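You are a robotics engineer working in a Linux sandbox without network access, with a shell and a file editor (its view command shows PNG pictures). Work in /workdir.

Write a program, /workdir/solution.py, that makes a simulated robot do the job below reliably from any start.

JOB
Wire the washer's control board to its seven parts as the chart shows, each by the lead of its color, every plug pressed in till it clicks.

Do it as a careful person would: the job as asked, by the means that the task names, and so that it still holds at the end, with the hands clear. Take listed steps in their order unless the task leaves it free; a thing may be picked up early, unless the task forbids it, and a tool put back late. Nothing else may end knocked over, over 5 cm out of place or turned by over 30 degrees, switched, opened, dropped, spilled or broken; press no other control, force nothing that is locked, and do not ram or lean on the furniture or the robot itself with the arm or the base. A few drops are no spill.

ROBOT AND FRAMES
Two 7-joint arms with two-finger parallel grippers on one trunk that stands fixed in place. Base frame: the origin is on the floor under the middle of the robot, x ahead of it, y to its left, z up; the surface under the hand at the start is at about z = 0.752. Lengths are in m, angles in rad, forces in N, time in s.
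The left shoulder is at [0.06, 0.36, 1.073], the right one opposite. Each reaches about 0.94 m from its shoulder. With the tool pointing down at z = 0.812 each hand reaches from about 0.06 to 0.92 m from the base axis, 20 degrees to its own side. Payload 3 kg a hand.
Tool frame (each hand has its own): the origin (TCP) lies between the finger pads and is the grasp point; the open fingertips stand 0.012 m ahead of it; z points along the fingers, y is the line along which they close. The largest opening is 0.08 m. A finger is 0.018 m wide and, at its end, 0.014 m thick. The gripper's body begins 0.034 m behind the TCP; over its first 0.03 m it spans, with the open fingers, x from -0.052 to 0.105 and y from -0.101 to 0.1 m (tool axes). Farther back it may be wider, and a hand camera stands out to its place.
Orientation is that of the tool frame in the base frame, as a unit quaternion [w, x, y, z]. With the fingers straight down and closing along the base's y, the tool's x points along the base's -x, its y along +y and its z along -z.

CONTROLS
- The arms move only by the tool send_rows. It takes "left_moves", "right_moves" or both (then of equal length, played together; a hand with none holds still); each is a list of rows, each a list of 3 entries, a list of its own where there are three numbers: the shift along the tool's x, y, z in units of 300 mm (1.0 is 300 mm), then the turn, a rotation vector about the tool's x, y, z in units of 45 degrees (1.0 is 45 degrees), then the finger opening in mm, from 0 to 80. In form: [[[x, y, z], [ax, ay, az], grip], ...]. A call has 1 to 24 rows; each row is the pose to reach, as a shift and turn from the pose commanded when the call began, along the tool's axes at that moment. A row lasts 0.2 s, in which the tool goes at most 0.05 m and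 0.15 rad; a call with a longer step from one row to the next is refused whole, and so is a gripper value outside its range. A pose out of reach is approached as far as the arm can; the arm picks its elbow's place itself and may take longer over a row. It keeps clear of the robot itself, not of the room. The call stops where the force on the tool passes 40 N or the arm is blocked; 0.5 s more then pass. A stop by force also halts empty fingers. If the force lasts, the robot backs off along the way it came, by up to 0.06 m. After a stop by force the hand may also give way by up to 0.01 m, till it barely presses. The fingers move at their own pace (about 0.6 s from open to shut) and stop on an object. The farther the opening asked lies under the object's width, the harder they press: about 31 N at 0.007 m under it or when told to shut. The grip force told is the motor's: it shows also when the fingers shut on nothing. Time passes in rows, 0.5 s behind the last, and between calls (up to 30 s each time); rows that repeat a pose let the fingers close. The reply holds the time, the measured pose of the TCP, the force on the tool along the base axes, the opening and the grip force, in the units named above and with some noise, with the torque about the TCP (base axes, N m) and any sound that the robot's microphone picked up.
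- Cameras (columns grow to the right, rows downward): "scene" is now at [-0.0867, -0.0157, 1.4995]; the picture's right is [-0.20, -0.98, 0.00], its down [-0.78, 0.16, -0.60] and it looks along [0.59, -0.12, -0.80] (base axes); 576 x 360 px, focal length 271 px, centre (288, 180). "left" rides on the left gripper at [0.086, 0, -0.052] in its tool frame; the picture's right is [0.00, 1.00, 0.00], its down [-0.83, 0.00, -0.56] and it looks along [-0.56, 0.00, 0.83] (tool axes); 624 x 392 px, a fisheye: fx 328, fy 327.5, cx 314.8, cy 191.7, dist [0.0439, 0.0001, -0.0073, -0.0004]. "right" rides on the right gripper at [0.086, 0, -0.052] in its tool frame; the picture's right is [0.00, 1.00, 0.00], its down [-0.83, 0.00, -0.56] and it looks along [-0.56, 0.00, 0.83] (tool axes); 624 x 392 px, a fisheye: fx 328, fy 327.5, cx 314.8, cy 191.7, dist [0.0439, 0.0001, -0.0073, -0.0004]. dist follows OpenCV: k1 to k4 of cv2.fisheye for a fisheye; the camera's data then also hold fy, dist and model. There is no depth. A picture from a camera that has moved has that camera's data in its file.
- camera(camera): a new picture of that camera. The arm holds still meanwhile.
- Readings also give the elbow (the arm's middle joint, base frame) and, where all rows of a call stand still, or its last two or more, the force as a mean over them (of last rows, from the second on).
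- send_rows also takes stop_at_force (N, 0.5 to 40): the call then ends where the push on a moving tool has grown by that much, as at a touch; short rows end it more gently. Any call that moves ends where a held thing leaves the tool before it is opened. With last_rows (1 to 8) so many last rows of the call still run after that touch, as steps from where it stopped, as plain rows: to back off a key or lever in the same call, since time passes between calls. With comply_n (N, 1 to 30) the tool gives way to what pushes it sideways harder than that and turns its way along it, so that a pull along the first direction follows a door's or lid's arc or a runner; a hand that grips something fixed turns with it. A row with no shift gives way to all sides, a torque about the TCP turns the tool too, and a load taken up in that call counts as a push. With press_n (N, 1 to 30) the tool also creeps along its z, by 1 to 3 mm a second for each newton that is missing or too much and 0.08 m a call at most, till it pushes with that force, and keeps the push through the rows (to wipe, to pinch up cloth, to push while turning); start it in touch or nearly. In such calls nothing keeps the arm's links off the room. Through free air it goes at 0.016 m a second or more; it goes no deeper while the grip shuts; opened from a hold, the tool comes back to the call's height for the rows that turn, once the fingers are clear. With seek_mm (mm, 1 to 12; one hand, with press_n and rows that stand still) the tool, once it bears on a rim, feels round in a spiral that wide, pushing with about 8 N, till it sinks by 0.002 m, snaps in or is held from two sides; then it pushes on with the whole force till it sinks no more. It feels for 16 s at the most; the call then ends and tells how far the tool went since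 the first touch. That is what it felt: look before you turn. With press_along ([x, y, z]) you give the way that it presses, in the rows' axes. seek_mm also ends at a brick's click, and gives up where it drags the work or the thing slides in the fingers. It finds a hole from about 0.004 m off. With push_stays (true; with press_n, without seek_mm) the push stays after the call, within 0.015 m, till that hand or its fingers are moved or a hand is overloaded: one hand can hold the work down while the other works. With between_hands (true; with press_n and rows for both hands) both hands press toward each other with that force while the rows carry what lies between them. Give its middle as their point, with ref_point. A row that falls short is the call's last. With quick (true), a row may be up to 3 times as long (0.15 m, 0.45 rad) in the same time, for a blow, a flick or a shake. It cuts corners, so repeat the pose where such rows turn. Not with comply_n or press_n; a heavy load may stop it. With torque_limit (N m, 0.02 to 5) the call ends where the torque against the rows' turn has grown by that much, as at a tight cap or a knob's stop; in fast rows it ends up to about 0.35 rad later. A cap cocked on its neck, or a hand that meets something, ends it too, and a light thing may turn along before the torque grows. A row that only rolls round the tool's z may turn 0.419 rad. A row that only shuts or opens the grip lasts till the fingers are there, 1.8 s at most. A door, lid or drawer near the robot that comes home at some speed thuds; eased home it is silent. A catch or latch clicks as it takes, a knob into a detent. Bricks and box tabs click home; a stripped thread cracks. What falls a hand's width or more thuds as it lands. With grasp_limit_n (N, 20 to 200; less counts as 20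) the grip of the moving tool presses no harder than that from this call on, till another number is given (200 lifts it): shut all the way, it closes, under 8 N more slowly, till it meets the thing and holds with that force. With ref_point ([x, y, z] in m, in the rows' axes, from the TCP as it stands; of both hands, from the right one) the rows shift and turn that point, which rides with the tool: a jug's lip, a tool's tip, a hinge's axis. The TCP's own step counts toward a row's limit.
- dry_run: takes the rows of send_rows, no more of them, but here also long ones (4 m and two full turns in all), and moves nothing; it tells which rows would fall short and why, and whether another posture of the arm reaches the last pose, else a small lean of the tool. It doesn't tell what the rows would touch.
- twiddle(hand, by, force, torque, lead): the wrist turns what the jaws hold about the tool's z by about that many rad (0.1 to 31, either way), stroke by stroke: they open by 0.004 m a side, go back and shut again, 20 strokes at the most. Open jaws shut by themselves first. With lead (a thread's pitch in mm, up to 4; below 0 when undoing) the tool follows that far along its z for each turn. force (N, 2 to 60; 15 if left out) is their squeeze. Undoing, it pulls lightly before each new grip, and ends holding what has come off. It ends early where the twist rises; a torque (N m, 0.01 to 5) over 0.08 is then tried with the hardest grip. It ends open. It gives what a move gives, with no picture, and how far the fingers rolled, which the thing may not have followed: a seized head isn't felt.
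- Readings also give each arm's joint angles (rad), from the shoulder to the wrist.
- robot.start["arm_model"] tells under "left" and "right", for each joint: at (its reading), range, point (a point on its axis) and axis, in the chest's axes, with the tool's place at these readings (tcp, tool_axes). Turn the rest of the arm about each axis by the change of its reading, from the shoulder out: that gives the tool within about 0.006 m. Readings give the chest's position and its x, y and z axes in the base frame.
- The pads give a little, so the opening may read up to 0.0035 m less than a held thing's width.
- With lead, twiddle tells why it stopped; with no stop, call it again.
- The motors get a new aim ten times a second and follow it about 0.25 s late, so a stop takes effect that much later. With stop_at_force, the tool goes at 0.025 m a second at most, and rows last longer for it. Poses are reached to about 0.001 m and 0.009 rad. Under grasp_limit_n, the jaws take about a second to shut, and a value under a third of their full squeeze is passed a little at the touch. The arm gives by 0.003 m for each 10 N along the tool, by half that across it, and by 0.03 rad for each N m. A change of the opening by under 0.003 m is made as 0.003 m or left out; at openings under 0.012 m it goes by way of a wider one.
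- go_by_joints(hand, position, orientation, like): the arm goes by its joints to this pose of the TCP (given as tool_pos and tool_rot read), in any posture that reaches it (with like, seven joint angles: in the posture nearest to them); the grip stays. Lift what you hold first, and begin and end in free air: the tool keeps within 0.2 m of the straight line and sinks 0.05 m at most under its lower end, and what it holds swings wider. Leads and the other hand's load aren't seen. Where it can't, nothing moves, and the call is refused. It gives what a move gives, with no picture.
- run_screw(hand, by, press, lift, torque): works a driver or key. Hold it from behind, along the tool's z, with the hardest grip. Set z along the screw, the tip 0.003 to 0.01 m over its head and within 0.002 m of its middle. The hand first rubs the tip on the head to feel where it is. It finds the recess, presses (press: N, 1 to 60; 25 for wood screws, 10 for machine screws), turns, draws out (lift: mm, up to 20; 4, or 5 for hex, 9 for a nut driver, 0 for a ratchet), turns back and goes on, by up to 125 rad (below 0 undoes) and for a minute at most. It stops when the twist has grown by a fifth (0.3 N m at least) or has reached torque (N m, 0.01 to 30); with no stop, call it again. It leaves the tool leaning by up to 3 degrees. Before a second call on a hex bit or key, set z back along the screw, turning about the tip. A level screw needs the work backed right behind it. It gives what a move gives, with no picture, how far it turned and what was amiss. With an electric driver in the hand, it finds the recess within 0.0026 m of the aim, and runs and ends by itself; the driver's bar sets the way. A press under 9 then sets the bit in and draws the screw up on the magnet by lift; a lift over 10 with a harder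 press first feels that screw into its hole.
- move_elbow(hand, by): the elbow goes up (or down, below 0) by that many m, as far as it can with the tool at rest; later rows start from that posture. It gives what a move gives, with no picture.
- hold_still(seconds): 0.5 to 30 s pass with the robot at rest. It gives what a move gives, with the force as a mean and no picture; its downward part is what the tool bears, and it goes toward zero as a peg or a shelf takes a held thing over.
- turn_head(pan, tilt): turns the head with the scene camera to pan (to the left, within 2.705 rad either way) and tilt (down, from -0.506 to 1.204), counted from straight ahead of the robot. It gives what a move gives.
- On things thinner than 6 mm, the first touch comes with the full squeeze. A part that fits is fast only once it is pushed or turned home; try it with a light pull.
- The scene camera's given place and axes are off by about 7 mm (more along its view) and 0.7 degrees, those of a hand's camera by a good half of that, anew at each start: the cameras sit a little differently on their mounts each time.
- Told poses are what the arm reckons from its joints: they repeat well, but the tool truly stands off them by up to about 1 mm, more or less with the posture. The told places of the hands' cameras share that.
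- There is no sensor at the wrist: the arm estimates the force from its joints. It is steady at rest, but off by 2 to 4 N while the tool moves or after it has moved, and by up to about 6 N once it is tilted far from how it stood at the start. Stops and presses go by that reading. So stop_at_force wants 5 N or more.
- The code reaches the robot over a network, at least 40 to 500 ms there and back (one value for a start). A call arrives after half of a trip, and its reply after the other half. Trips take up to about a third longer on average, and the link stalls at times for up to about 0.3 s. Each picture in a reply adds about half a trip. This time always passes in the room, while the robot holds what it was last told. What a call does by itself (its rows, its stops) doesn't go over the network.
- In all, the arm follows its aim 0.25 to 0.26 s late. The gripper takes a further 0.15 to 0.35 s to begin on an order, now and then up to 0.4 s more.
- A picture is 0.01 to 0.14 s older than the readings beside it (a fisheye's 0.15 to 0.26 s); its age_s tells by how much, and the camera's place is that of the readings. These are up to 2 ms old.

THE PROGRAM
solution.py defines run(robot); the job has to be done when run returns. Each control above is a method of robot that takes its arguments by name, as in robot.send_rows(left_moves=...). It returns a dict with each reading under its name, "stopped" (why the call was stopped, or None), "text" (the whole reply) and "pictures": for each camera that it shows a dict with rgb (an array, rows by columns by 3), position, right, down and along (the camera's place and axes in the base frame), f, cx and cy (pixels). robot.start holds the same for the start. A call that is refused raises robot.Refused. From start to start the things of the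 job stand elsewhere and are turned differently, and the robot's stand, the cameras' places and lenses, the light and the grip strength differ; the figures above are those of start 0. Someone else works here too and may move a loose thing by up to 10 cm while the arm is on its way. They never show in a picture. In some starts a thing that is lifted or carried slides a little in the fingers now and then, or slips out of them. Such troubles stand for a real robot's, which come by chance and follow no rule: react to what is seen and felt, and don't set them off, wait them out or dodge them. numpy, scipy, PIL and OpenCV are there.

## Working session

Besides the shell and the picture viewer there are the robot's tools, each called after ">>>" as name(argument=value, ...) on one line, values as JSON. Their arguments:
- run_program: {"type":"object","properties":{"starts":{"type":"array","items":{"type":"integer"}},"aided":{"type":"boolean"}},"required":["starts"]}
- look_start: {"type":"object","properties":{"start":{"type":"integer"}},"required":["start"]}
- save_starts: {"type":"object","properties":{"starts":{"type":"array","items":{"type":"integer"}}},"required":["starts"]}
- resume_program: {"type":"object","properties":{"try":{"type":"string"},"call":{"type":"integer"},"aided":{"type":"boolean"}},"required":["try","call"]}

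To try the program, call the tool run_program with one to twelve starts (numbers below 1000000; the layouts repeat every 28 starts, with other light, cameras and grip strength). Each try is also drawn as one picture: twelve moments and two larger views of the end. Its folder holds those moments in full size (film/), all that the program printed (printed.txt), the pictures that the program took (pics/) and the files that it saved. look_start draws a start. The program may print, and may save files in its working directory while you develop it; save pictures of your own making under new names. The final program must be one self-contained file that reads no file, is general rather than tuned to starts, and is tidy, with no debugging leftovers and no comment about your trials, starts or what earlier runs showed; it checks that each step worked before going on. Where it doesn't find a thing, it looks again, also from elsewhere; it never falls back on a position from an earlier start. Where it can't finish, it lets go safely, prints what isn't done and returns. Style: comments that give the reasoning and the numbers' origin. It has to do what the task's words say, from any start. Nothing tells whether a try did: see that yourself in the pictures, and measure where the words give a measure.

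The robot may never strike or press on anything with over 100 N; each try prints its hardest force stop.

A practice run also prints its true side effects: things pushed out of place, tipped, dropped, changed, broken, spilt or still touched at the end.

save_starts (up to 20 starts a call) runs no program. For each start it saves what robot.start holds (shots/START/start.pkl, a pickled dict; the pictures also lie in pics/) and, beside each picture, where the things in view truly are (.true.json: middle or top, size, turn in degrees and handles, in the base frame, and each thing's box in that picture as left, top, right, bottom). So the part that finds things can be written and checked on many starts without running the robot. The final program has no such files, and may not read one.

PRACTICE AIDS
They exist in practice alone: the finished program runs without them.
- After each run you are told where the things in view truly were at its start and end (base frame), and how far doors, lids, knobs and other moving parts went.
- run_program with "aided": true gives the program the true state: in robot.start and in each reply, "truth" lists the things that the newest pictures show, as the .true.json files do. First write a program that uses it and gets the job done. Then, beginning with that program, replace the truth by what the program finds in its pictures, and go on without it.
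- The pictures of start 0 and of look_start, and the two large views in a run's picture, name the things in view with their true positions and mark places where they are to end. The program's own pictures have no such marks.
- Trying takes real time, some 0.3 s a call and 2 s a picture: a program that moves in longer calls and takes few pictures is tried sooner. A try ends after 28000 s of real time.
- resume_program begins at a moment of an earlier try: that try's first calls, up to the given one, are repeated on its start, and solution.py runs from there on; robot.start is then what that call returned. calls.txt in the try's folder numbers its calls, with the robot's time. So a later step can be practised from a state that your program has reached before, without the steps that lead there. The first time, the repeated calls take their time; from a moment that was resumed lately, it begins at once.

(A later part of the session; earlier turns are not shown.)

```bash
cd /workdir && cat src/10_head.py src/45_arm.py src/50_rig.py
```

```text
"""Wires a washer's control board to its seven parts.

The leads lie flat, the sockets face up, and a hand cannot take a lying plug from behind. So:
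one hand takes a plug at a slant; the other holds its metal nose like a vise while the first
takes it anew from behind; the second plug now hangs free and the other hand takes it there.
The first plug goes in, the second is straightened in the same way and goes in too.
"""
from collections import Counter
from contextlib import suppress
from itertools import islice

import cv2
import numpy as np
from scipy.optimize import least_squares, linear_sum_assignment
from scipy.spatial.transform import Rotation

HANDS = ("left", "right")
OTHER = {"left": "right", "right": "left"}
SIDE = {"left": 1.0, "right": -1.0}
X, Y, Z = np.eye(3)

# The panel, as measured with the hand cameras. Its frame: the origin lies on the table under the
# board's middle socket, x points to the row of parts and y to the left. Sockets 0 to 6 are the
# board's and 7 to 13 the parts', each row from left to right; the places are the holes' mouths.
SOCKETS = np.array([[0.0, 0.042 * (3 - i), 0.039] for i in range(7)]
                   + [[0.155, 0.062 * (3 - i), 0.0586] for i in range(7)])
TABLE_Z = 0.74          # a standard table; the survey checks it against the sockets' height

# The plug, measured likewise. Its frame: the origin is the middle of the body's front face,
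# z points along the nose and x along the nose's wide side.
BODY, BODY_LENGTH = 0.016, 0.023
NOSE_WIDE, NOSE_NARROW, NOSE_LENGTH = 0.012, 0.008, 0.014


def on_plate(u, v):
    """Whether places in the panel's frame are over its base plate, which is 10 mm thick."""
    return (u > -0.05) & (u < 0.22) & (abs(v) < 0.225)


def rad(degrees):
    return np.radians(degrees)


def turn(vector):
    """The rotation matrix of a rotation vector, or of each in an array."""
    return Rotation.from_rotvec(vector).as_matrix()


def turn_vector(matrix):
    return Rotation.from_matrix(matrix).as_rotvec()


def unit(v):
    return v / (np.linalg.norm(v, axis=-1, keepdims=True) + 1e-12)


def attitude(yaw, pitch):
    """Tool axes, by degrees. At (0, 0) the fingers point down and the camera is on the robot's
    side; a positive pitch swings the fingers ahead and the camera down."""
    return turn(rad(yaw) * Z) @ turn(-rad(pitch) * Y) @ np.diag([-1.0, 1.0, -1.0])


def ramp(value, low, high):
    """0 at low, 1 at high and even in between; low may be the greater."""
    return np.clip((value - low) / (high - low), 0, 1)


def search(score, start, spread, rounds=12, count=200):
    """The parameters with the best score, by drawing clouds that close in on their best tenth.
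    score takes an array of parameter rows and the share of the rounds that is done."""
    random = np.random.default_rng(0)
    best, cloud = np.array(start, float), np.diag(np.square(spread))
    for k in range(rounds):
        tried = random.multivariate_normal(best, cloud, count)
        tried[0] = best
        top = tried[np.argsort(-score(tried, k / (rounds - 1)))[:count // 10]]
        best, cloud = top.mean(0), 0.75 * np.cov(top.T) + 0.35 * cloud
    return best


# ---------------------------------------------------------------------------- the arms

# Points on the outside of a hand, tool frame: its body, the box on its back, the camera, the
# fingertips and the wrist.
HAND_POINTS = np.array([[x, y, z] for x in (-0.03, 0.03) for y in (-0.1, -0.05, 0, 0.05, 0.1) for z in (-0.034, -0.1)]
                       + [[-0.055, 0, -0.06], [0.105, -0.02, -0.034], [0.105, 0.02, -0.034], [0.105, 0, -0.075]]
                       + [[0, -0.03, 0.012], [0, 0.03, 0.012]]
                       + [[x, y, z] for x in (-0.055, 0.055) for y in (-0.055, 0.055) for z in (-0.15, -0.25)])
# The same as boxes from corner to corner: the body, the camera with the box, and the fingers.
HAND_BOXES = np.array([[[-0.033, -0.102, -0.25], [0.033, 0.102, -0.034]],
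                       [[-0.053, -0.025, -0.25], [0.105, 0.025, -0.034]],
                       [[-0.01, -0.028, -0.034], [0.01, 0.028, 0.012]]])
# The room, measured from the panel's origin. A wall stands 0.76 m to the left and other work as far
# to the right. The wall's window has a sill at the shoulder's height, whose nearest corner is SILL.
ROOM, SILL = 0.725, np.array([-0.41, 0.635])


class Arm:
    """An arm's kinematics. Rows turn the joints by the least that does it and let the elbow drift,
    blind to the room; so each move is foreseen, and the elbow is swung first where that helps.
    Postures are rows of seven joint angles."""

    def __init__(self, start, hand):
        model, chest = start["arm_model"][hand], Pose(start["chest position"], np.transpose(start["chest axes"]))
        self.at, self.ends = np.array(model["at"]), np.transpose(model["range"])
        self.low, self.high = self.ends.copy()
        self.low[3] = 0.5           # the elbow is straight at 0.47
        self.points, self.axes = chest.point(model["point"]), unit(np.array(model["axis"]) @ chest.axes.T)
        self.tool = chest @ Pose(model["tcp"], np.transpose(model["tool_axes"]))
        self.side = SIDE[hand]
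        # How far the arm may go to its side, and the sill's corner. Till the panel is found, the
        # room is taken to be the narrowest in which the robot can stand.
        self.limit, self.sill = 0.58, np.array([0.0, 0.48])

    def within_reach(self, pose):
        """The pose, drawn in at its height as far as needed. By the model, the wrist (0.21 m behind
        the TCP) gets 0.76 m from the shoulder in every attitude, and needs 0.17 m to its side."""
        wrist = pose.point([0, 0, -0.21])
        out = wrist - self.side * max(self.side * wrist[1] + 0.17 - self.limit, 0) * Y - self.points[0]
        out[:2] *= min(np.sqrt(0.76 ** 2 - out[2] ** 2) / np.linalg.norm(out[:2]), 1)
        return pose.shifted(self.points[0] + out - wrist)

    def at_end(self, postures):
        """Whether a joint is at its end. Driven on from there, the arm swings its elbow unforeseeably."""
        return ((postures < self.ends[0] + 0.01) | (postures > self.ends[1] - 0.01)).any(-1)

    def links(self, postures):
        """The tool's poses, and the joints' points and axes."""
        turns = turn(((postures - self.at)[..., None] * self.axes).reshape(-1, 3)).reshape(-1, 7, 3, 3)
        moved, points, axes = Pose(np.zeros(3), np.eye(3)), [], []
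        for k in range(7):
            moved = moved @ Pose(self.points[k] - turns[:, k] @ self.points[k], turns[:, k])
            points.append(moved.place + moved.axes @ self.points[k])
            axes.append(moved.axes @ self.axes[k])
        return moved @ self.tool, np.stack(points, 1), np.stack(axes, 1)

    def toward(self, postures, goal, wish=0.0):
        """The postures that reach goal and differ least from postures + wish, and their strain:
        0 at ease, 1 more for a missed goal, for a joint at its end and for each mm too far out."""
        for _ in range(3):
            tool, points, axes = self.links(postures)
            # A turn counts like a shift at 0.3 m from its axis.
            miss = np.c_[goal.place - tool.place, 0.3 * turn_vector(goal.axes @ tool.axes.transpose(0, 2, 1))]
            effect = np.concatenate([np.cross(axes, tool.place[:, None] - points), 0.3 * axes], -1)
            wish = wish + np.zeros_like(postures)
            rest = miss[..., None] - effect.transpose(0, 2, 1) @ wish[..., None]
            damped = effect.transpose(0, 2, 1) @ effect + 1e-4 * np.eye(6)
            step = wish + (effect @ np.linalg.solve(damped, rest))[..., 0]
            postures, wish = np.clip(postures + np.clip(step, -0.4, 0.4), self.low, self.high), 0.0
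        # The housings of elbow and wrist are drums, 0.13 m thick, that reach 0.13 m along their axes.
        drums = self.side * points[:, [3, 5], 1] + 0.065 * abs(axes[:, [3, 5], 1]) + 0.065
        out = np.maximum(drums.max(1), (self.side * goal.point(HAND_POINTS)[:, 1]).max()) - self.limit
        # The shoulder's housing ends in a ball of 0.065 m radius, which keeps 0.01 m from the sill.
        ball = (points[:, 1] + 0.075 * axes[:, 1])[:, :2]
        out = np.maximum(out, 0.075 - np.linalg.norm(np.maximum((ball - self.sill) * [1, -1], 0), axis=1))
        # Uneasy are an arm near the room, a joint near its end, and an elbow that sinks toward the table.
        spare = np.minimum(postures - self.low, self.high - postures).min(1)
        uneasy = 0.4 * ramp(out, -0.04, 0) + 0.3 * ramp(spare, 0.3, 0) + 2 * ramp(points[:, 3, 2], 1.1, 0.95)
        missed = ramp(np.linalg.norm(miss, axis=1), 0.001, 0.005)
        return postures, missed + self.at_end(postures) + 1000 * np.maximum(out, 0) + uneasy

    def plan(self, posture, poses):
        """For a move through poses: (the postures of the swing before it, those of the move, the strain)."""
        tool, points, axes = self.links(posture[None])
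        effect = np.c_[np.cross(axes[0], tool.place - points[0]), axes[0]]
        swing, wish = [np.array([posture, posture])], np.linalg.svd(effect.T)[2][6] * [[1], [-1]]
        for _ in range(12):
            swing.append(self.toward(swing[-1], tool.first(), 0.15 * wish)[0])
            wish = unit(swing[-1] - swing[-2])
        swing = np.array(swing)
        postures, at_start = self.toward(swing.reshape(-1, 7), tool.first())
        strain, track = np.maximum.accumulate(at_start.reshape(-1, 2)).ravel(), [postures]
        for pose in poses:
            postures, there = self.toward(postures, pose)
            strain, track = np.maximum(strain, there), track + [postures]
        # Shoulder or wrist flip over, into a narrow range, where joints 1 and 3, or 5, pass a right angle.
        flipping = (0.1 * (postures[:, [0, 2]] ** 2).sum(1) + ramp(abs(postures[:, 4]), 1.6, 2.8)
                    + 0.5 * ramp(postures[:, 5], 0.4, -0.4))
        steps = np.arange(len(postures)) // 2
        best = np.argmin(strain + there + flipping + 0.1 * (steps > 0) + 0.01 * steps)
        # In a strait, only what is worse than the present posture counts: the arm may always get out.
        present = at_start[0] if at_start[0] > 0.7 else 0
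        return swing[1:steps[best] + 1, best % 2], np.array(track)[:, best], strain[best] - present


# ---------------------------------------------------------------------------- the robot

CAMERA_PLACE, CAMERA_AXIS = np.array([0.086, 0, -0.052]), np.array([-0.56, 0, 0.83])     # tool frame
POSTURE = [0.0, -0.5, 0.0, 2.5, 0.0, 1.15, 0.0]      # joint angles of a parked arm, the elbow up
PARKED = 0.42                                        # the x of a parked hand, in the middle of its reach


class Trouble(Exception):
    """A step did not work out. The caller looks at what the hands hold and goes on from there."""


def between(hand, start, end, step):
    """The pose at each share of the way from start to end, and how many rows of that step it takes.
    Lean and roll go evenly, the roll counted from the middle of the last joint's range, so that the
    hand turns the way round that it can."""
    middle, ends = attitude(-SIDE[hand] * 45, 0), []
    for pose in (start, end):
        along = middle.T @ pose.axes[:, 2]
        lean = unit(np.cross(Z, along)) * np.arccos(np.clip(along[2], -1, 1))
        ends.append(np.r_[pose.place, lean, turn_vector(turn(-lean) @ middle.T @ pose.axes)[2]])

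    def at(share):
        v = ends[0] + share * (ends[1] - ends[0])
        return Pose(v[:3], middle @ turn(v[3:6]) @ turn(v[6] * Z))

    far, swing = 8 * np.max([apart(at(k / 8), at((k + 1) / 8)) for k in range(8)], 0)
    return at, int(max(far / step, swing / 0.14)) + 1       # a row may turn by 0.15 rad


def apart(a, b):
    """The distance and the angle between two poses."""
    return np.linalg.norm(a.place - b.place), np.linalg.norm(turn_vector(a.axes @ b.axes.T))


def row_to(start, pose, grip):
    """A row of send_rows, which counts in units of 0.3 m and 45 degrees."""
    step = start.inverse() @ pose
    return [(step.place / 0.3).tolist(), (turn_vector(step.axes) / rad(45)).tolist(), float(grip)]


class Rig:
    """The robot, with its newest readings and its cameras' corrections."""

    def __init__(self, robot):
        self.robot, self.reading = robot, robot.start
        self.grip = {hand: min(80.0, 1000 * self.width(hand)) for hand in HANDS}
        self.arms = {hand: Arm(robot.start, hand) for hand in HANDS}
        self.mount = {hand: np.zeros(6) for hand in HANDS}
        self.white = {hand: np.ones(3) for hand in HANDS}
        self.over_table = PARKED    # an x that is well over the table, once the panel is found
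        self.popped = False         # a plug was heard to leave its socket
        self.bumps = 0              # how often an arm has touched the room

    def call(self, control, **arguments):
        try:
            self.reading = getattr(self.robot, control)(**arguments)
        except self.robot.Refused as refusal:
            raise Trouble(f"{control} was refused: {refusal}")
        self.popped |= self.heard("pop")
        self.bumps += "leant on" in self.reading["text"]
        return self.reading

    def heard(self, sound):
        return sound in str(self.reading.get("heard"))

    def pose(self, hand):
        turned = Rotation.from_quat(np.roll(self.reading[hand + "_tool_rot"], -1))
        return Pose(self.reading[hand + "_tool_pos"], turned.as_matrix())

    def posture(self, hand):
        return np.array(self.reading[hand + "_joint angles"])

    def width(self, hand):
        return self.reading[hand + "_grip_width"]

    def look(self, hand):
        picture = Picture(self.robot.camera(camera=hand)["pictures"][hand], self.mount[hand], self.white[hand])
        if self.width(hand) > 0.03:
            picture.hide_pads(self.pose(hand), self.width(hand))
        return picture

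    def foresee(self, hand, path):
        """Arm.plan for each leg of a path."""
        track = [self.posture(hand)]
        for leg in zip([self.pose(hand)] + path, path):
            at, count = between(hand, *leg, 0.04)
            swing, track, strain = self.arms[hand].plan(track[-1], [at((k + 1) / count) for k in range(count)])
            yield swing, track, strain

    def reaches(self, hand, path):
        return all(strain < 1 for _, _, strain in self.foresee(hand, path))

    def set_posture(self, hand, pose, like):
        """Takes the hand to pose, with the joints as near to like as may be; returns why it stopped, or None."""
        try:
            return self.call("go_by_joints", hand=hand, position=pose.place.tolist(), like=list(like),
                             orientation=np.roll(Rotation.from_matrix(pose.axes).as_quat(), 1).tolist())["stopped"]
        except Trouble as refusal:
            return str(refusal)

    def play(self, goals, step=0.045, **options):
        """Moves the hands together to their goals, by step a row; returns why it stopped, or None."""
        ways = {hand: between(hand, self.pose(hand), goal, step) for hand, goal in goals.items()}
        free = dict.fromkeys(goals, 1)      # the share of its way that a hand goes before a joint stays at its end
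        for hand, goal in goals.items():
            far, turning = apart(self.pose(hand), goal)
            if far > 0.035 or turning > 0.2:
                (swing, track, strain), = self.foresee(hand, [goal])
                if strain > 5:
                    return f"the {hand} arm has no room for this move"
                ended = self.arms[hand].at_end(track)
                free[hand] = np.r_[ended[:-1] & ended[1:], True].argmax() / (len(track) - 1)
                for posture in swing[::-2][::-1]:       # in steps of 0.3 rad, the tool stays within 3 mm
                    if self.set_posture(hand, ways[hand][0](0), posture):
                        break
        count = max(count for _, count in ways.values())
        shares = np.r_[np.arange(1, count + 1) / count, 1]      # the last pose twice, to settle before a picture
        # 20 rows turn by less than half a turn, so each call's rotation vectors are unambiguous.
        for first in range(0, len(shares), 20):
            rows = shares[first:first + 20]
            moves = {hand + "_moves": [row_to(self.pose(hand), at(min(share, free[hand])), self.grip[hand])
                                       for share in rows] for hand, (at, _) in ways.items()}
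            if self.call("send_rows", **moves, **options)["stopped"]:
                return self.reading["stopped"]
            for hand, (at, _) in ways.items():
                far, turning = apart(self.pose(hand), at(rows[-1]))
                if far > 0.003 + step / 3 or turning > 0.1:     # a call may end a third of a row behind
                    return f"the {hand} hand fell short by {far:.3f} m and {turning:.2f} rad"
        return None

    def move(self, step=0.045, **paths):
        """Moves the hands through their lists of poses, of which only the last must be in reach."""
        for goals in zip(*paths.values()):
            stopped = self.play(dict(zip(paths, goals)), step)
            if self.reading["stopped"]:
                break
        if stopped:
            raise Trouble(stopped)

    def feel(self, hand, goal, force, enough=0.002):
        """Goes to goal or till the hand meets that force, and returns the way that is left.
        The force's estimate may stop it in free air, so it goes on as long as that gains way."""
        # A stop takes 0.25 s: downward, at 10 mm/s, the hand goes 2.5 mm on, which adds about 10 N.
        step, left = 0.002 if goal.place[2] < self.pose(hand).place[2] else 0.005, np.inf
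        while True:
            stopped = self.play({hand: goal}, step, stop_at_force=force)
            before, left = left, apart(self.pose(hand), goal)[0]
            if not stopped or left < enough or left > before - 0.003:
                return left

    def set_grip(self, hand, opening):
        self.grip[hand] = opening
        self.call("send_rows", **{hand + "_moves": [[[0, 0, 0], [0, 0, 0], opening]] * 2})

    def viewpoint(self, hand, target, distance, yaw, pitch):
        axes = attitude(yaw, pitch)
        return self.arms[hand].within_reach(Pose(target - axes @ (CAMERA_PLACE + distance * CAMERA_AXIS), axes))

    def view(self, hand, target, distance, yaw, pitch):
        """Points the hand's camera at target from that distance, and takes a picture. If the arm
        falls short, the view serves all the same, since the picture tells its camera's place."""
        self.play({hand: self.viewpoint(hand, target, distance, yaw, pitch)})
        return self.look(hand)

    def unwind(self, hand):
        """Frees an arm whose wrist is wound to its ends, in steps so short that it need not seek a
        way. Shoulder and elbow go first, which lifts the hand before the wrist swings it round."""
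        start = self.posture(hand)
        lifted = np.r_[POSTURE[:4], start[4:]]
        for posture in np.r_[np.linspace(start, lifted, 4)[1:], np.linspace(lifted, POSTURE, 6)[1:]]:
            pose = self.arms[hand].links(posture[None])[0].first()
            too_low = pose.place[2] < min(self.pose(hand).place[2], TABLE_Z + 0.16)     # the wired leads' height
            if too_low or self.set_posture(hand, pose, posture):
                return

    def park(self, *hands):
        """Up and out to the hand's own side, where it is in nobody's way. A shut hand stays over
        the table, so that a lead that slips from it does not fall to the floor."""
        for hand in hands:
            now, x = self.pose(hand), PARKED if self.grip[hand] else self.over_table
            home = Pose([x, SIDE[hand] * min(0.46, self.arms[hand].limit - 0.2), 1.12], attitude(0, 0))
            if now.place[2] < 1.02:
                self.play({hand: self.arms[hand].within_reach(Pose(np.r_[now.place[:2], 1.04], now.axes))})
            wound = self.play({hand: home}) or abs(self.posture(hand)[[0, 2, 4]]).max() > 1.6
            if wound and self.set_posture(hand, home, POSTURE):
                self.unwind(hand)
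                self.play({hand: home})
```

```bash
cd /workdir && cat src/60_job.py src/62_table.py
```

```text
# ---------------------------------------------------------------------------- the job

# The survey's views: the spot looked at (panel frame, y to the hand's own side), distance, yaw and
# pitch. Views that differ in all of these tell a camera's error from the panel's place.
VIEWS = ((0.06, 0.14, 0.34, 0, -20), (0.07, 0.11, 0.31, -70, -10), (0.07, 0.11, 0.31, 70, -10),
         (0.04, 0.05, 0.26, 80, -45), (0.06, -0.08, 0.3, 0, -20), (0.06, 0.05, 0.26, -70, -15),
         (0.02, 0.0, 0.18, 0, 0), (0.14, 0.1, 0.2, 0, 0))


def in_hand(slant, under=0.0):
    """The parameters of gripped() for a plug at that slant, its axis that far under the TCP. With
    the front face 16 mm beyond the TCP, the fingertips stay 4 mm off the socket."""
    x, _, z = turn(rad(slant) * Y) @ [-under, 0, 0.016]
    return np.array([x, z, rad(slant)])


def hand_for(plug, held):
    """The tool's pose in which a plug that is held like this has that pose."""
    return plug @ gripped(held[None]).first().inverse()


def spun(pose, vector):
    """The pose, turned in its place about its own axes."""
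    return Pose(pose.place, pose.axes @ turn(vector))


class Job:
    """What is known of the work, and the steps that do it."""

    def __init__(self, robot):
        self.rig = Rig(robot)
        self.panel = self.chart = self.wiring = None
        self.bare = {}              # per hand, its pictures of the panel without leads
        self.taken = None           # points of the plate and of the plugs that were last seen lying
        self.seated = set()         # the sockets whose plugs have clicked
        self.doubtful = set()       # those of them that may have come loose again
        self.held = {}              # per hand, oldest grip first: as for gripped(), or None if just anyhow
        self.straight = set()       # the hands whose plugs are ready to go in
        self.tries = Counter()      # how often a colour was picked, or a socket was tried
        self.slips = self.setbacks = 0      # for the report: plugs lost from the fingers, and failed steps
        self.random = np.random.default_rng(0)

    def shut_on_body(self, hand):
        """Shuts the fingers, and tells whether they read a body's 16 mm less the pads' give."""
        self.rig.set_grip(hand, 0)
        return 0.0135 < self.rig.width(hand) < 0.0175

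    def has_lost_plug(self, hand):
        """The fingers stay driven shut, so without a plug they close further than its thinnest part allows."""
        return self.rig.width(hand) < 0.006

    def release(self, hand, opening):
        self.rig.set_grip(hand, opening)
        self.held.pop(hand, None)
        self.straight.discard(hand)

    # ------------------------------------------------------------------------ the survey

    def rough_panel(self):
        """The head's camera is too coarse to be sure of the holes; it only tells where to look first."""
        guess, _ = find_panel(Picture(self.rig.robot.camera(camera="scene")["pictures"]["scene"]))
        for x, y in [guess.world([0.06, 0.05, 0])[:2]] + [(x, y) for x in (0.5, 0.7) for y in (0, 0.2, -0.2)]:
            panel, holes = find_panel(self.rig.view("left", np.array([x, y, TABLE_Z + 0.045]), 0.36, 0, -20))
            if holes > 11:          # lettering and dark parts may mimic many holes, but not nearly all 14
                return panel
        raise Trouble("the panel was not found")

    def view_panel(self, hand, views, aside=0.0):
        side, panel = SIDE[hand], self.panel
        self.rig.grip[hand] = 80
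        return [self.rig.view(hand, panel.world([u, side * (v + aside), 0.045]), far, panel.yaw + side * yaw, pitch)
                for u, v, far, yaw, pitch in views]

    def survey(self):
        """Measures the panel and the hand cameras' mounts, and reads the chart."""
        rig = self.rig
        rig.park(*HANDS)
        for aside in (0, -0.05, 0.03):
            self.panel = self.rough_panel()
            for hand in HANDS:
                self.bare[hand] = self.view_panel(hand, VIEWS, aside)
                rig.park(hand)
            fit = calibrate(self.bare, self.panel)
            if fit:
                break
        else:
            raise Trouble("the sockets could not be measured")
        self.panel, rig.mount = fit
        rig.over_table = max(PARKED, self.panel.origin[0] + 0.02)
        for hand, arm in rig.arms.items():
            arm.limit, arm.sill = ROOM + arm.side * self.panel.origin[1], SILL + self.panel.origin[:2]
            rig.white[hand] = white_of(self.bare[hand][4], self.panel)
            self.bare[hand] = [Picture(view.data, rig.mount[hand], rig.white[hand]) for view in self.bare[hand][:3]]
        behind = self.panel.world([0.3, 0, 0.15])       # the chart stands behind the parts
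        for distance, pitch in ((0.36, 25), (0.42, 10), (0.32, 18)):
            for hand in HANDS:
                picture = rig.view(hand, behind, distance, self.panel.yaw - SIDE[hand] * 10, pitch)
                rig.park(hand)
                found = read_chart(picture, self.panel)
                if found:
                    self.wiring, self.chart = found
                    return
        raise Trouble("the chart could not be read")

    def clears_chart(self, pose):
        """The sheet is 0.4 m wide and 0.28 m high and leans back by 30 degrees; 12 mm are kept from it."""
        x, y, height = self.chart.local(pose.point(HAND_POINTS)).T
        return not ((x > 0.58 * height - 0.055) & (x < 0.25) & (abs(y) < 0.215) & (height < 0.29)).any()

    def has_room(self, pose, margin=0.02):
        """Whether a hand in this pose keeps off the table, the chart, the sockets and their plugs."""
        # A socket with its part is up to 32 mm wide; a seated plug's boot ends 33 mm over it.
        corners = np.array([[x, y, z] for x in (-0.016, 0.016) for y in (-0.016, 0.016) for z in (0, -0.02)])
        boots = self.panel.sockets[list(self.seated)] + 0.033 * Z
        posts = pose.inverse().point(np.concatenate([*(self.panel.sockets[:, None] + corners), boots]))[:, None]
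        struck = ((posts > HAND_BOXES[:, 0] - margin) & (posts < HAND_BOXES[:, 1] + margin)).all(-1).any()
        return not struck and self.clears_chart(pose) and self.panel.local(pose.point(HAND_POINTS))[:, 2].min() > -0.004

    # ------------------------------------------------------------------------ off the table

    def on_bare_table(self, point):
        """The table's edge is 0.16 m before the board, the parts hide 0.04 m behind the plate, and
        the chart's stand is 0.4 m wide."""
        u, v, _ = self.panel.local(point)
        x, y, _ = self.chart.local(point)
        return u > -0.15 and not (on_plate(u, v) or on_plate(u - 0.04, v) or (-0.04 < x < 0.4 and abs(y) < 0.2))

    def look_down(self, hand, target, distance):
        """From as steeply above as the arm reaches (0.55 m from the shoulder it must begin to lean),
        and from farther off where the chart is in the way."""
        rig = self.rig
        rig.grip[hand] = 80         # wide open, the fingers hide the least
        far = np.linalg.norm((target - rig.arms[hand].points[0])[:2])
        turned = self.panel.yaw, np.clip(-25 + 150 * (far - 0.55), -25, 15)
        at, count = between(hand, rig.pose(hand), rig.viewpoint(hand, target, distance, *turned), 0.02)
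        if not all(self.clears_chart(at((k + 1) / count)) for k in range(count)):
            rig.park(hand)
            distance = 0.42
        return rig.view(hand, target, distance, *turned)

    def lying_near(self, hand, u, v):
        """The plugs of the loose leads that lie round (u, v), as (cost, colour, parameters), the
        best first. Cheap are those that drag nothing along and have room for the fingers."""
        panel = self.panel
        target, span = panel.world([u, v, 0]), np.arange(-0.34, 0.34, 0.001)
        picture = self.look_down(hand, target, 0.42)
        found = {}
        for colour in self.loose_leads():
            ends = [values for values in lying_plugs(picture, colour, panel, target[0] + span, target[1] + span)
                    if self.on_bare_table(np.r_[values[:2], panel.table])][:2]
            if ends:
                found[colour] = np.array(ends)
        outline = np.array([[0, y, z] for y in (-0.008, 0, 0.008) for z in np.linspace(-BODY_LENGTH, NOSE_LENGTH, 6)])
        plate = level_grid(span[::5], span[::5], 0.0)
        outlines = [panel.lying(end[None]).first().point(outline) for ends in found.values() for end in ends]
        self.taken = np.concatenate(outlines + [panel.world(plate[on_plate(plate[..., 0], plate[..., 1])])])
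        choices = []
        for colour, ends in found.items():
            tangled = [0] * len(ends)
            if len(found) > 1:          # a lead lies in a U whose middle is 85 mm behind its plugs
                plugs = panel.lying(ends)
                picture = self.look_down(hand, (plugs.place - 0.085 * plugs.axes[..., 2]).mean(0), 0.24)
                tangled = tangles(picture, colour, panel, ends, set(found) - {colour})
            for values, tangle in zip(ends, tangled):
                crowding = ramp(self.crowding(values)[0], -0.002, 0.004)
                variety = 2 * self.tries[colour] * self.random.random()     # so that a failed pick is not just repeated
                choices.append((tangle + 1.5 * crowding + variety, colour, values))
        return sorted(choices, key=lambda choice: choice[0])

    def crowding(self, values):
        """How deep something reaches into the fingers' room beside this lying plug, and from which side.
        The open fingers take up 27 mm to each side and, at a slant, 19 mm each way along the body."""
        _, y, z = self.panel.lying(values[None]).first().inverse().point(self.taken).T
        depth = np.where(abs(y) > 0.009, np.minimum(0.027 - abs(y), 0.019 - abs(z + 0.016)), -1)
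        return depth.max(), np.sign(y[depth.argmax()])

    def lift(self, hand, grasp, heading):
        """The way up with a plug. A cable that lay across its lead ends up on the shoulder of the
        hanging plug, on the side where its nose was. So that plug is lifted just off the table where
        the U's bend was, and carried on that way, out from under it; but never toward the table's near edge."""
        out, upright = unit(np.array([max(-np.cos(heading), 0), -np.sin(heading)])), attitude(SIDE[hand] * 60, -15)
        stations = [(0.05, 0.14, grasp.axes)] + [(*station, upright) for station in
                                                 ((0.09, 0.25), (0.09, 0.355), (0.2, 0.36), (0.12, 0.46))]
        return [self.rig.arms[hand].within_reach(Pose([*(grasp.place[:2] + by * out), self.panel.table + height], axes))
                for by, height, axes in stations]

    def plan_grasp(self, hand, choices):
        """The best plug with a way to take it: (colour, parameters, the tool's pose in the plug's
        frame, held as for gripped()), or None. The slanted grip is the one that can be straightened;
        any other costs a change of hands. A lean about the plug's axis gains reach."""
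        ways = [(0.1 * (lean != 0), lean, 45, 0) for lean in (0, 12, -12)]
        ways += [(0.7 + abs(slant - 90) / 200 + abs(lean) / 100, lean, slant, flip)
                 for lean in (0, 14, -14) for slant in (90, 65, 112) for flip in (0, np.pi)]
        plans = [(cost + way[0], colour, values, way[1:]) for cost, colour, values in choices for way in ways]
        for _, colour, values, (lean, slant, flip) in sorted(plans, key=lambda plan: plan[0]):
            held = in_hand(slant, 0.0075 + abs(lean) / 5000)        # keeps the lower fingertip off the table
            hold = spun(hand_for(Pose(np.zeros(3), turn(rad(lean) * Z)), held), flip * Z)
            grasp = self.panel.lying(values[None]).first() @ hold
            path = [grasp.shifted(Z * 0.15), grasp] + self.lift(hand, grasp, values[2])[:2]
            if self.has_room(grasp) and self.rig.reaches(hand, path):
                return colour, values, hold, held if slant == 45 else None
        return None

    def take(self, hand, colour, values, hold):
        """Grips a lying plug after a close look at it."""
        rig = self.rig
        grasp = self.panel.lying(values[None]).first() @ hold
        rig.grip[hand] = 44
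        rig.move(**{hand: [grasp.shifted(Z * 0.15), grasp.shifted(Z * 0.055)]})
        picture, spread = rig.look(hand), np.array([0.003, 0.003, 0.1])
        plug, score, _ = fit_plug([(picture, likeness(picture, colour))], self.panel.lying, values, spread)
        if score < 0.45:
            raise Trouble("the plug is no longer where it was")
        grasp, (depth, side) = plug @ hold, self.crowding(values)
        rig.grip[hand] = 23         # 3.5 mm to each side of the body: a wider hand would meet its neighbours
        rig.move(**{hand: [grasp.shifted(Z * 0.04), grasp.shifted(Z * 0.022)]})
        # Every other try goes down even in a crowd, since a neighbour may give way.
        if (depth > 0.004 and self.tries[colour] % 2) or rig.feel(hand, grasp, 8) > 0.005:
            self.draw_aside(hand, plug, grasp, -side if depth > -0.005 else self.random.choice([-1, 1]))
            raise Trouble("something lies in the fingers' way")
        if not self.shut_on_body(hand):
            rig.set_grip(hand, 40)
            raise Trouble("the fingers did not close on the plug alone")

    def draw_aside(self, hand, plug, grasp, side):
        """Draws a lying plug to that side by its cable, beside which the fingers have more room."""
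        rig, (_, across, along) = self.rig, plug.axes.T
        grasp = grasp.shifted(-0.03 * along)        # the fingers end behind the neighbour's boot
        shift = 0.025 * side * across - 0.015 * along
        if not self.on_bare_table(plug.place + 1.5 * shift):
            shift = -0.04 * along
        rig.grip[hand] = 13
        rig.move(**{hand: [rig.pose(hand).shifted(Z * 0.01), grasp.shifted(Z * 0.025)]})
        rig.feel(hand, grasp, 8)
        rig.set_grip(hand, 0)
        rig.feel(hand, rig.pose(hand).shifted(shift + 0.004 * Z), 8)
        rig.set_grip(hand, 16)

    def pick(self, hand, colour, values, hold, held):
        """Takes a lying plug and lifts its lead clear of the others."""
        rig = self.rig
        self.tries[colour] += 1
        self.take(hand, colour, values, hold)
        self.held[hand] = held
        lift = self.lift(hand, rig.pose(hand), values[2])
        rig.move(0.025, **{hand: lift[:3]})
        rig.move(0.02, **{hand: lift[3:]})

    def lay_down(self, hand):
        """Lays the hanging lead out on the table, from beside the panel outward, and lets it go."""
        rig, side = self.rig, SIDE[hand]
        u = min(self.random.uniform(0, 0.15), 0.62 - self.panel.origin[0])
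        # The lower plug lands when the hand is 0.3 m up; from there the hand draws the cable out.
        path = [Pose(self.panel.world([u, side * v, height]), attitude(0, 0))
                for v, height in ((0.31, 0.5), (0.3, 0.3), (0.34, 0.18), (0.4, 0.14))]
        rig.move(0.025, **{hand: path})
        # A plug is set down. A cable is let go while it still hangs: once it stands on its ends,
        # it springs up between the fingers and catches on a pad.
        if hand in self.held:
            rig.feel(hand, path[-1].shifted([0, side * 0.03, -0.085]), 8)
        self.release(hand, 36)
        rig.move(**{hand: [path[-1].shifted([0, side * 0.03, 0.04])]})

    def grasp_cable(self, hand, colour, cable, others):
        """A pose and an opening for gripping a cable, best where it runs straight and alone; or None."""
        ways = []
        for point in self.random.permutation(cable)[:200]:
            near = np.linalg.norm(cable - point, axis=1)
            middle = cable[near < 0.008].mean(0)
            spreads, axes = np.linalg.eigh(np.cov(np.r_[cable[near < 0.02], [point]][:, :2].T))
            # 40 mm of a straight cable spread by 11 mm along it and 1 mm across. Black lettering and
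            # shadows are shorter and wider; in colour, what is wider is a bend or a cable that lies double.
            across, along = np.sqrt(abs(spreads))
            if along < 0.008 or across > (0.002 if colour == "black" else 0.005):
                continue
            # The blurred rim of a cable may pass for another colour, but with fewer points.
            if (np.linalg.norm(others - point, axis=1) < 0.008).sum() > (near < 0.008).sum():
                continue
            gap = np.linalg.norm((others - middle)[:, :2], axis=1).min(initial=0.03)
            place, heading = middle + 0.009 * Z, np.degrees(np.arctan2(axes[1, 1], axes[0, 1]))
            # Between the rows the hand fits only lengthwise, so it may have to stand far askew to the cable.
            for askew, opening in ((0, 20), (20, 21), (-20, 21), (40, 30), (-40, 30), (62, 58), (-62, 58)):
                cost = opening / 10 + 300 * across - 100 * gap
                ways += [(cost + self.random.random(), (place, heading + askew + flip, pitch), opening)
                         for flip in (0, 180) for pitch in (0, -15)]
        grasps = ((Pose(place, attitude(yaw, pitch)), opening)
                  for _, (place, yaw, pitch), opening in sorted(ways, key=lambda way: way[0]))
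        for grasp, opening in islice((way for way in grasps if self.has_room(way[0], 0.004)), 40):
            if self.rig.reaches(hand, [grasp.shifted(Z * 0.15), grasp]):
                return grasp.shifted(-0.004 * Z), opening
        return None

    def find_cable(self, hand, colour, anywhere):
        """Looks over the panel, and with anywhere also beside it, for a place to grip this cable."""
        for aside in (0, 0.17) if anywhere else (0,):
            pictures = self.view_panel(hand, VIEWS[:3], aside)
            if aside:
                cables = {c: lying_cable(pictures, self.panel, c) for c in COLOURS}
            else:
                # The three views stand in one line along the rows; a flatter one tells the height of
                # a cable that runs that way too.
                pictures += self.view_panel(hand, [(0.08, 0.11, 0.33, 0, -3)])
                cables = {c: cable_points(pictures, self.bare[hand], self.panel, c) for c in COLOURS}
            cable = cables.pop(colour)
            u, v, _ = self.panel.local(cable).T
            if anywhere or on_plate(u, v).sum() > 100:      # 1 cm of cable gives some 200 points
                usable = (u > -0.16) & (u < 0.28)           # from the table's edge to before the chart
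                way = self.grasp_cable(hand, colour, cable[usable], np.concatenate(list(cables.values())))
                if way:
                    return way
        return None

    def fetch(self, hand, colour, anywhere):
        """Moves a lead whose plugs cannot be taken where they lie to the bare table, by its cable.
        False if this hand finds nothing to take hold of."""
        rig, way = self.rig, self.find_cable(hand, colour, anywhere)
        if not way:
            return False
        grasp, rig.grip[hand] = way
        rig.move(**{hand: [grasp.shifted(Z * 0.15), grasp.shifted(Z * 0.03)]})
        try:
            if rig.feel(hand, grasp, 6) > 0.01:
                raise Trouble("something lies in the fingers' way")
            rig.set_grip(hand, 0)
            if not 0.0008 < rig.width(hand) < 0.009:        # a cable reads 2 mm, and may lie double
                raise Trouble("the cable was missed")
            top = rig.arms[hand].within_reach(grasp.shifted(Z * 0.3))
            if rig.play({hand: top}, 0.005, stop_at_force=6):
                self.doubtful |= self.seated        # a cable that snags under a plug may lift it without a sound
                if rig.feel(hand, top, 6) > 0.02:
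                    rig.feel(hand, grasp, 6)
                    raise Trouble("the cable does not come freely")
            self.lay_down(hand)
        finally:
            self.release(hand, 26)
        return True
```

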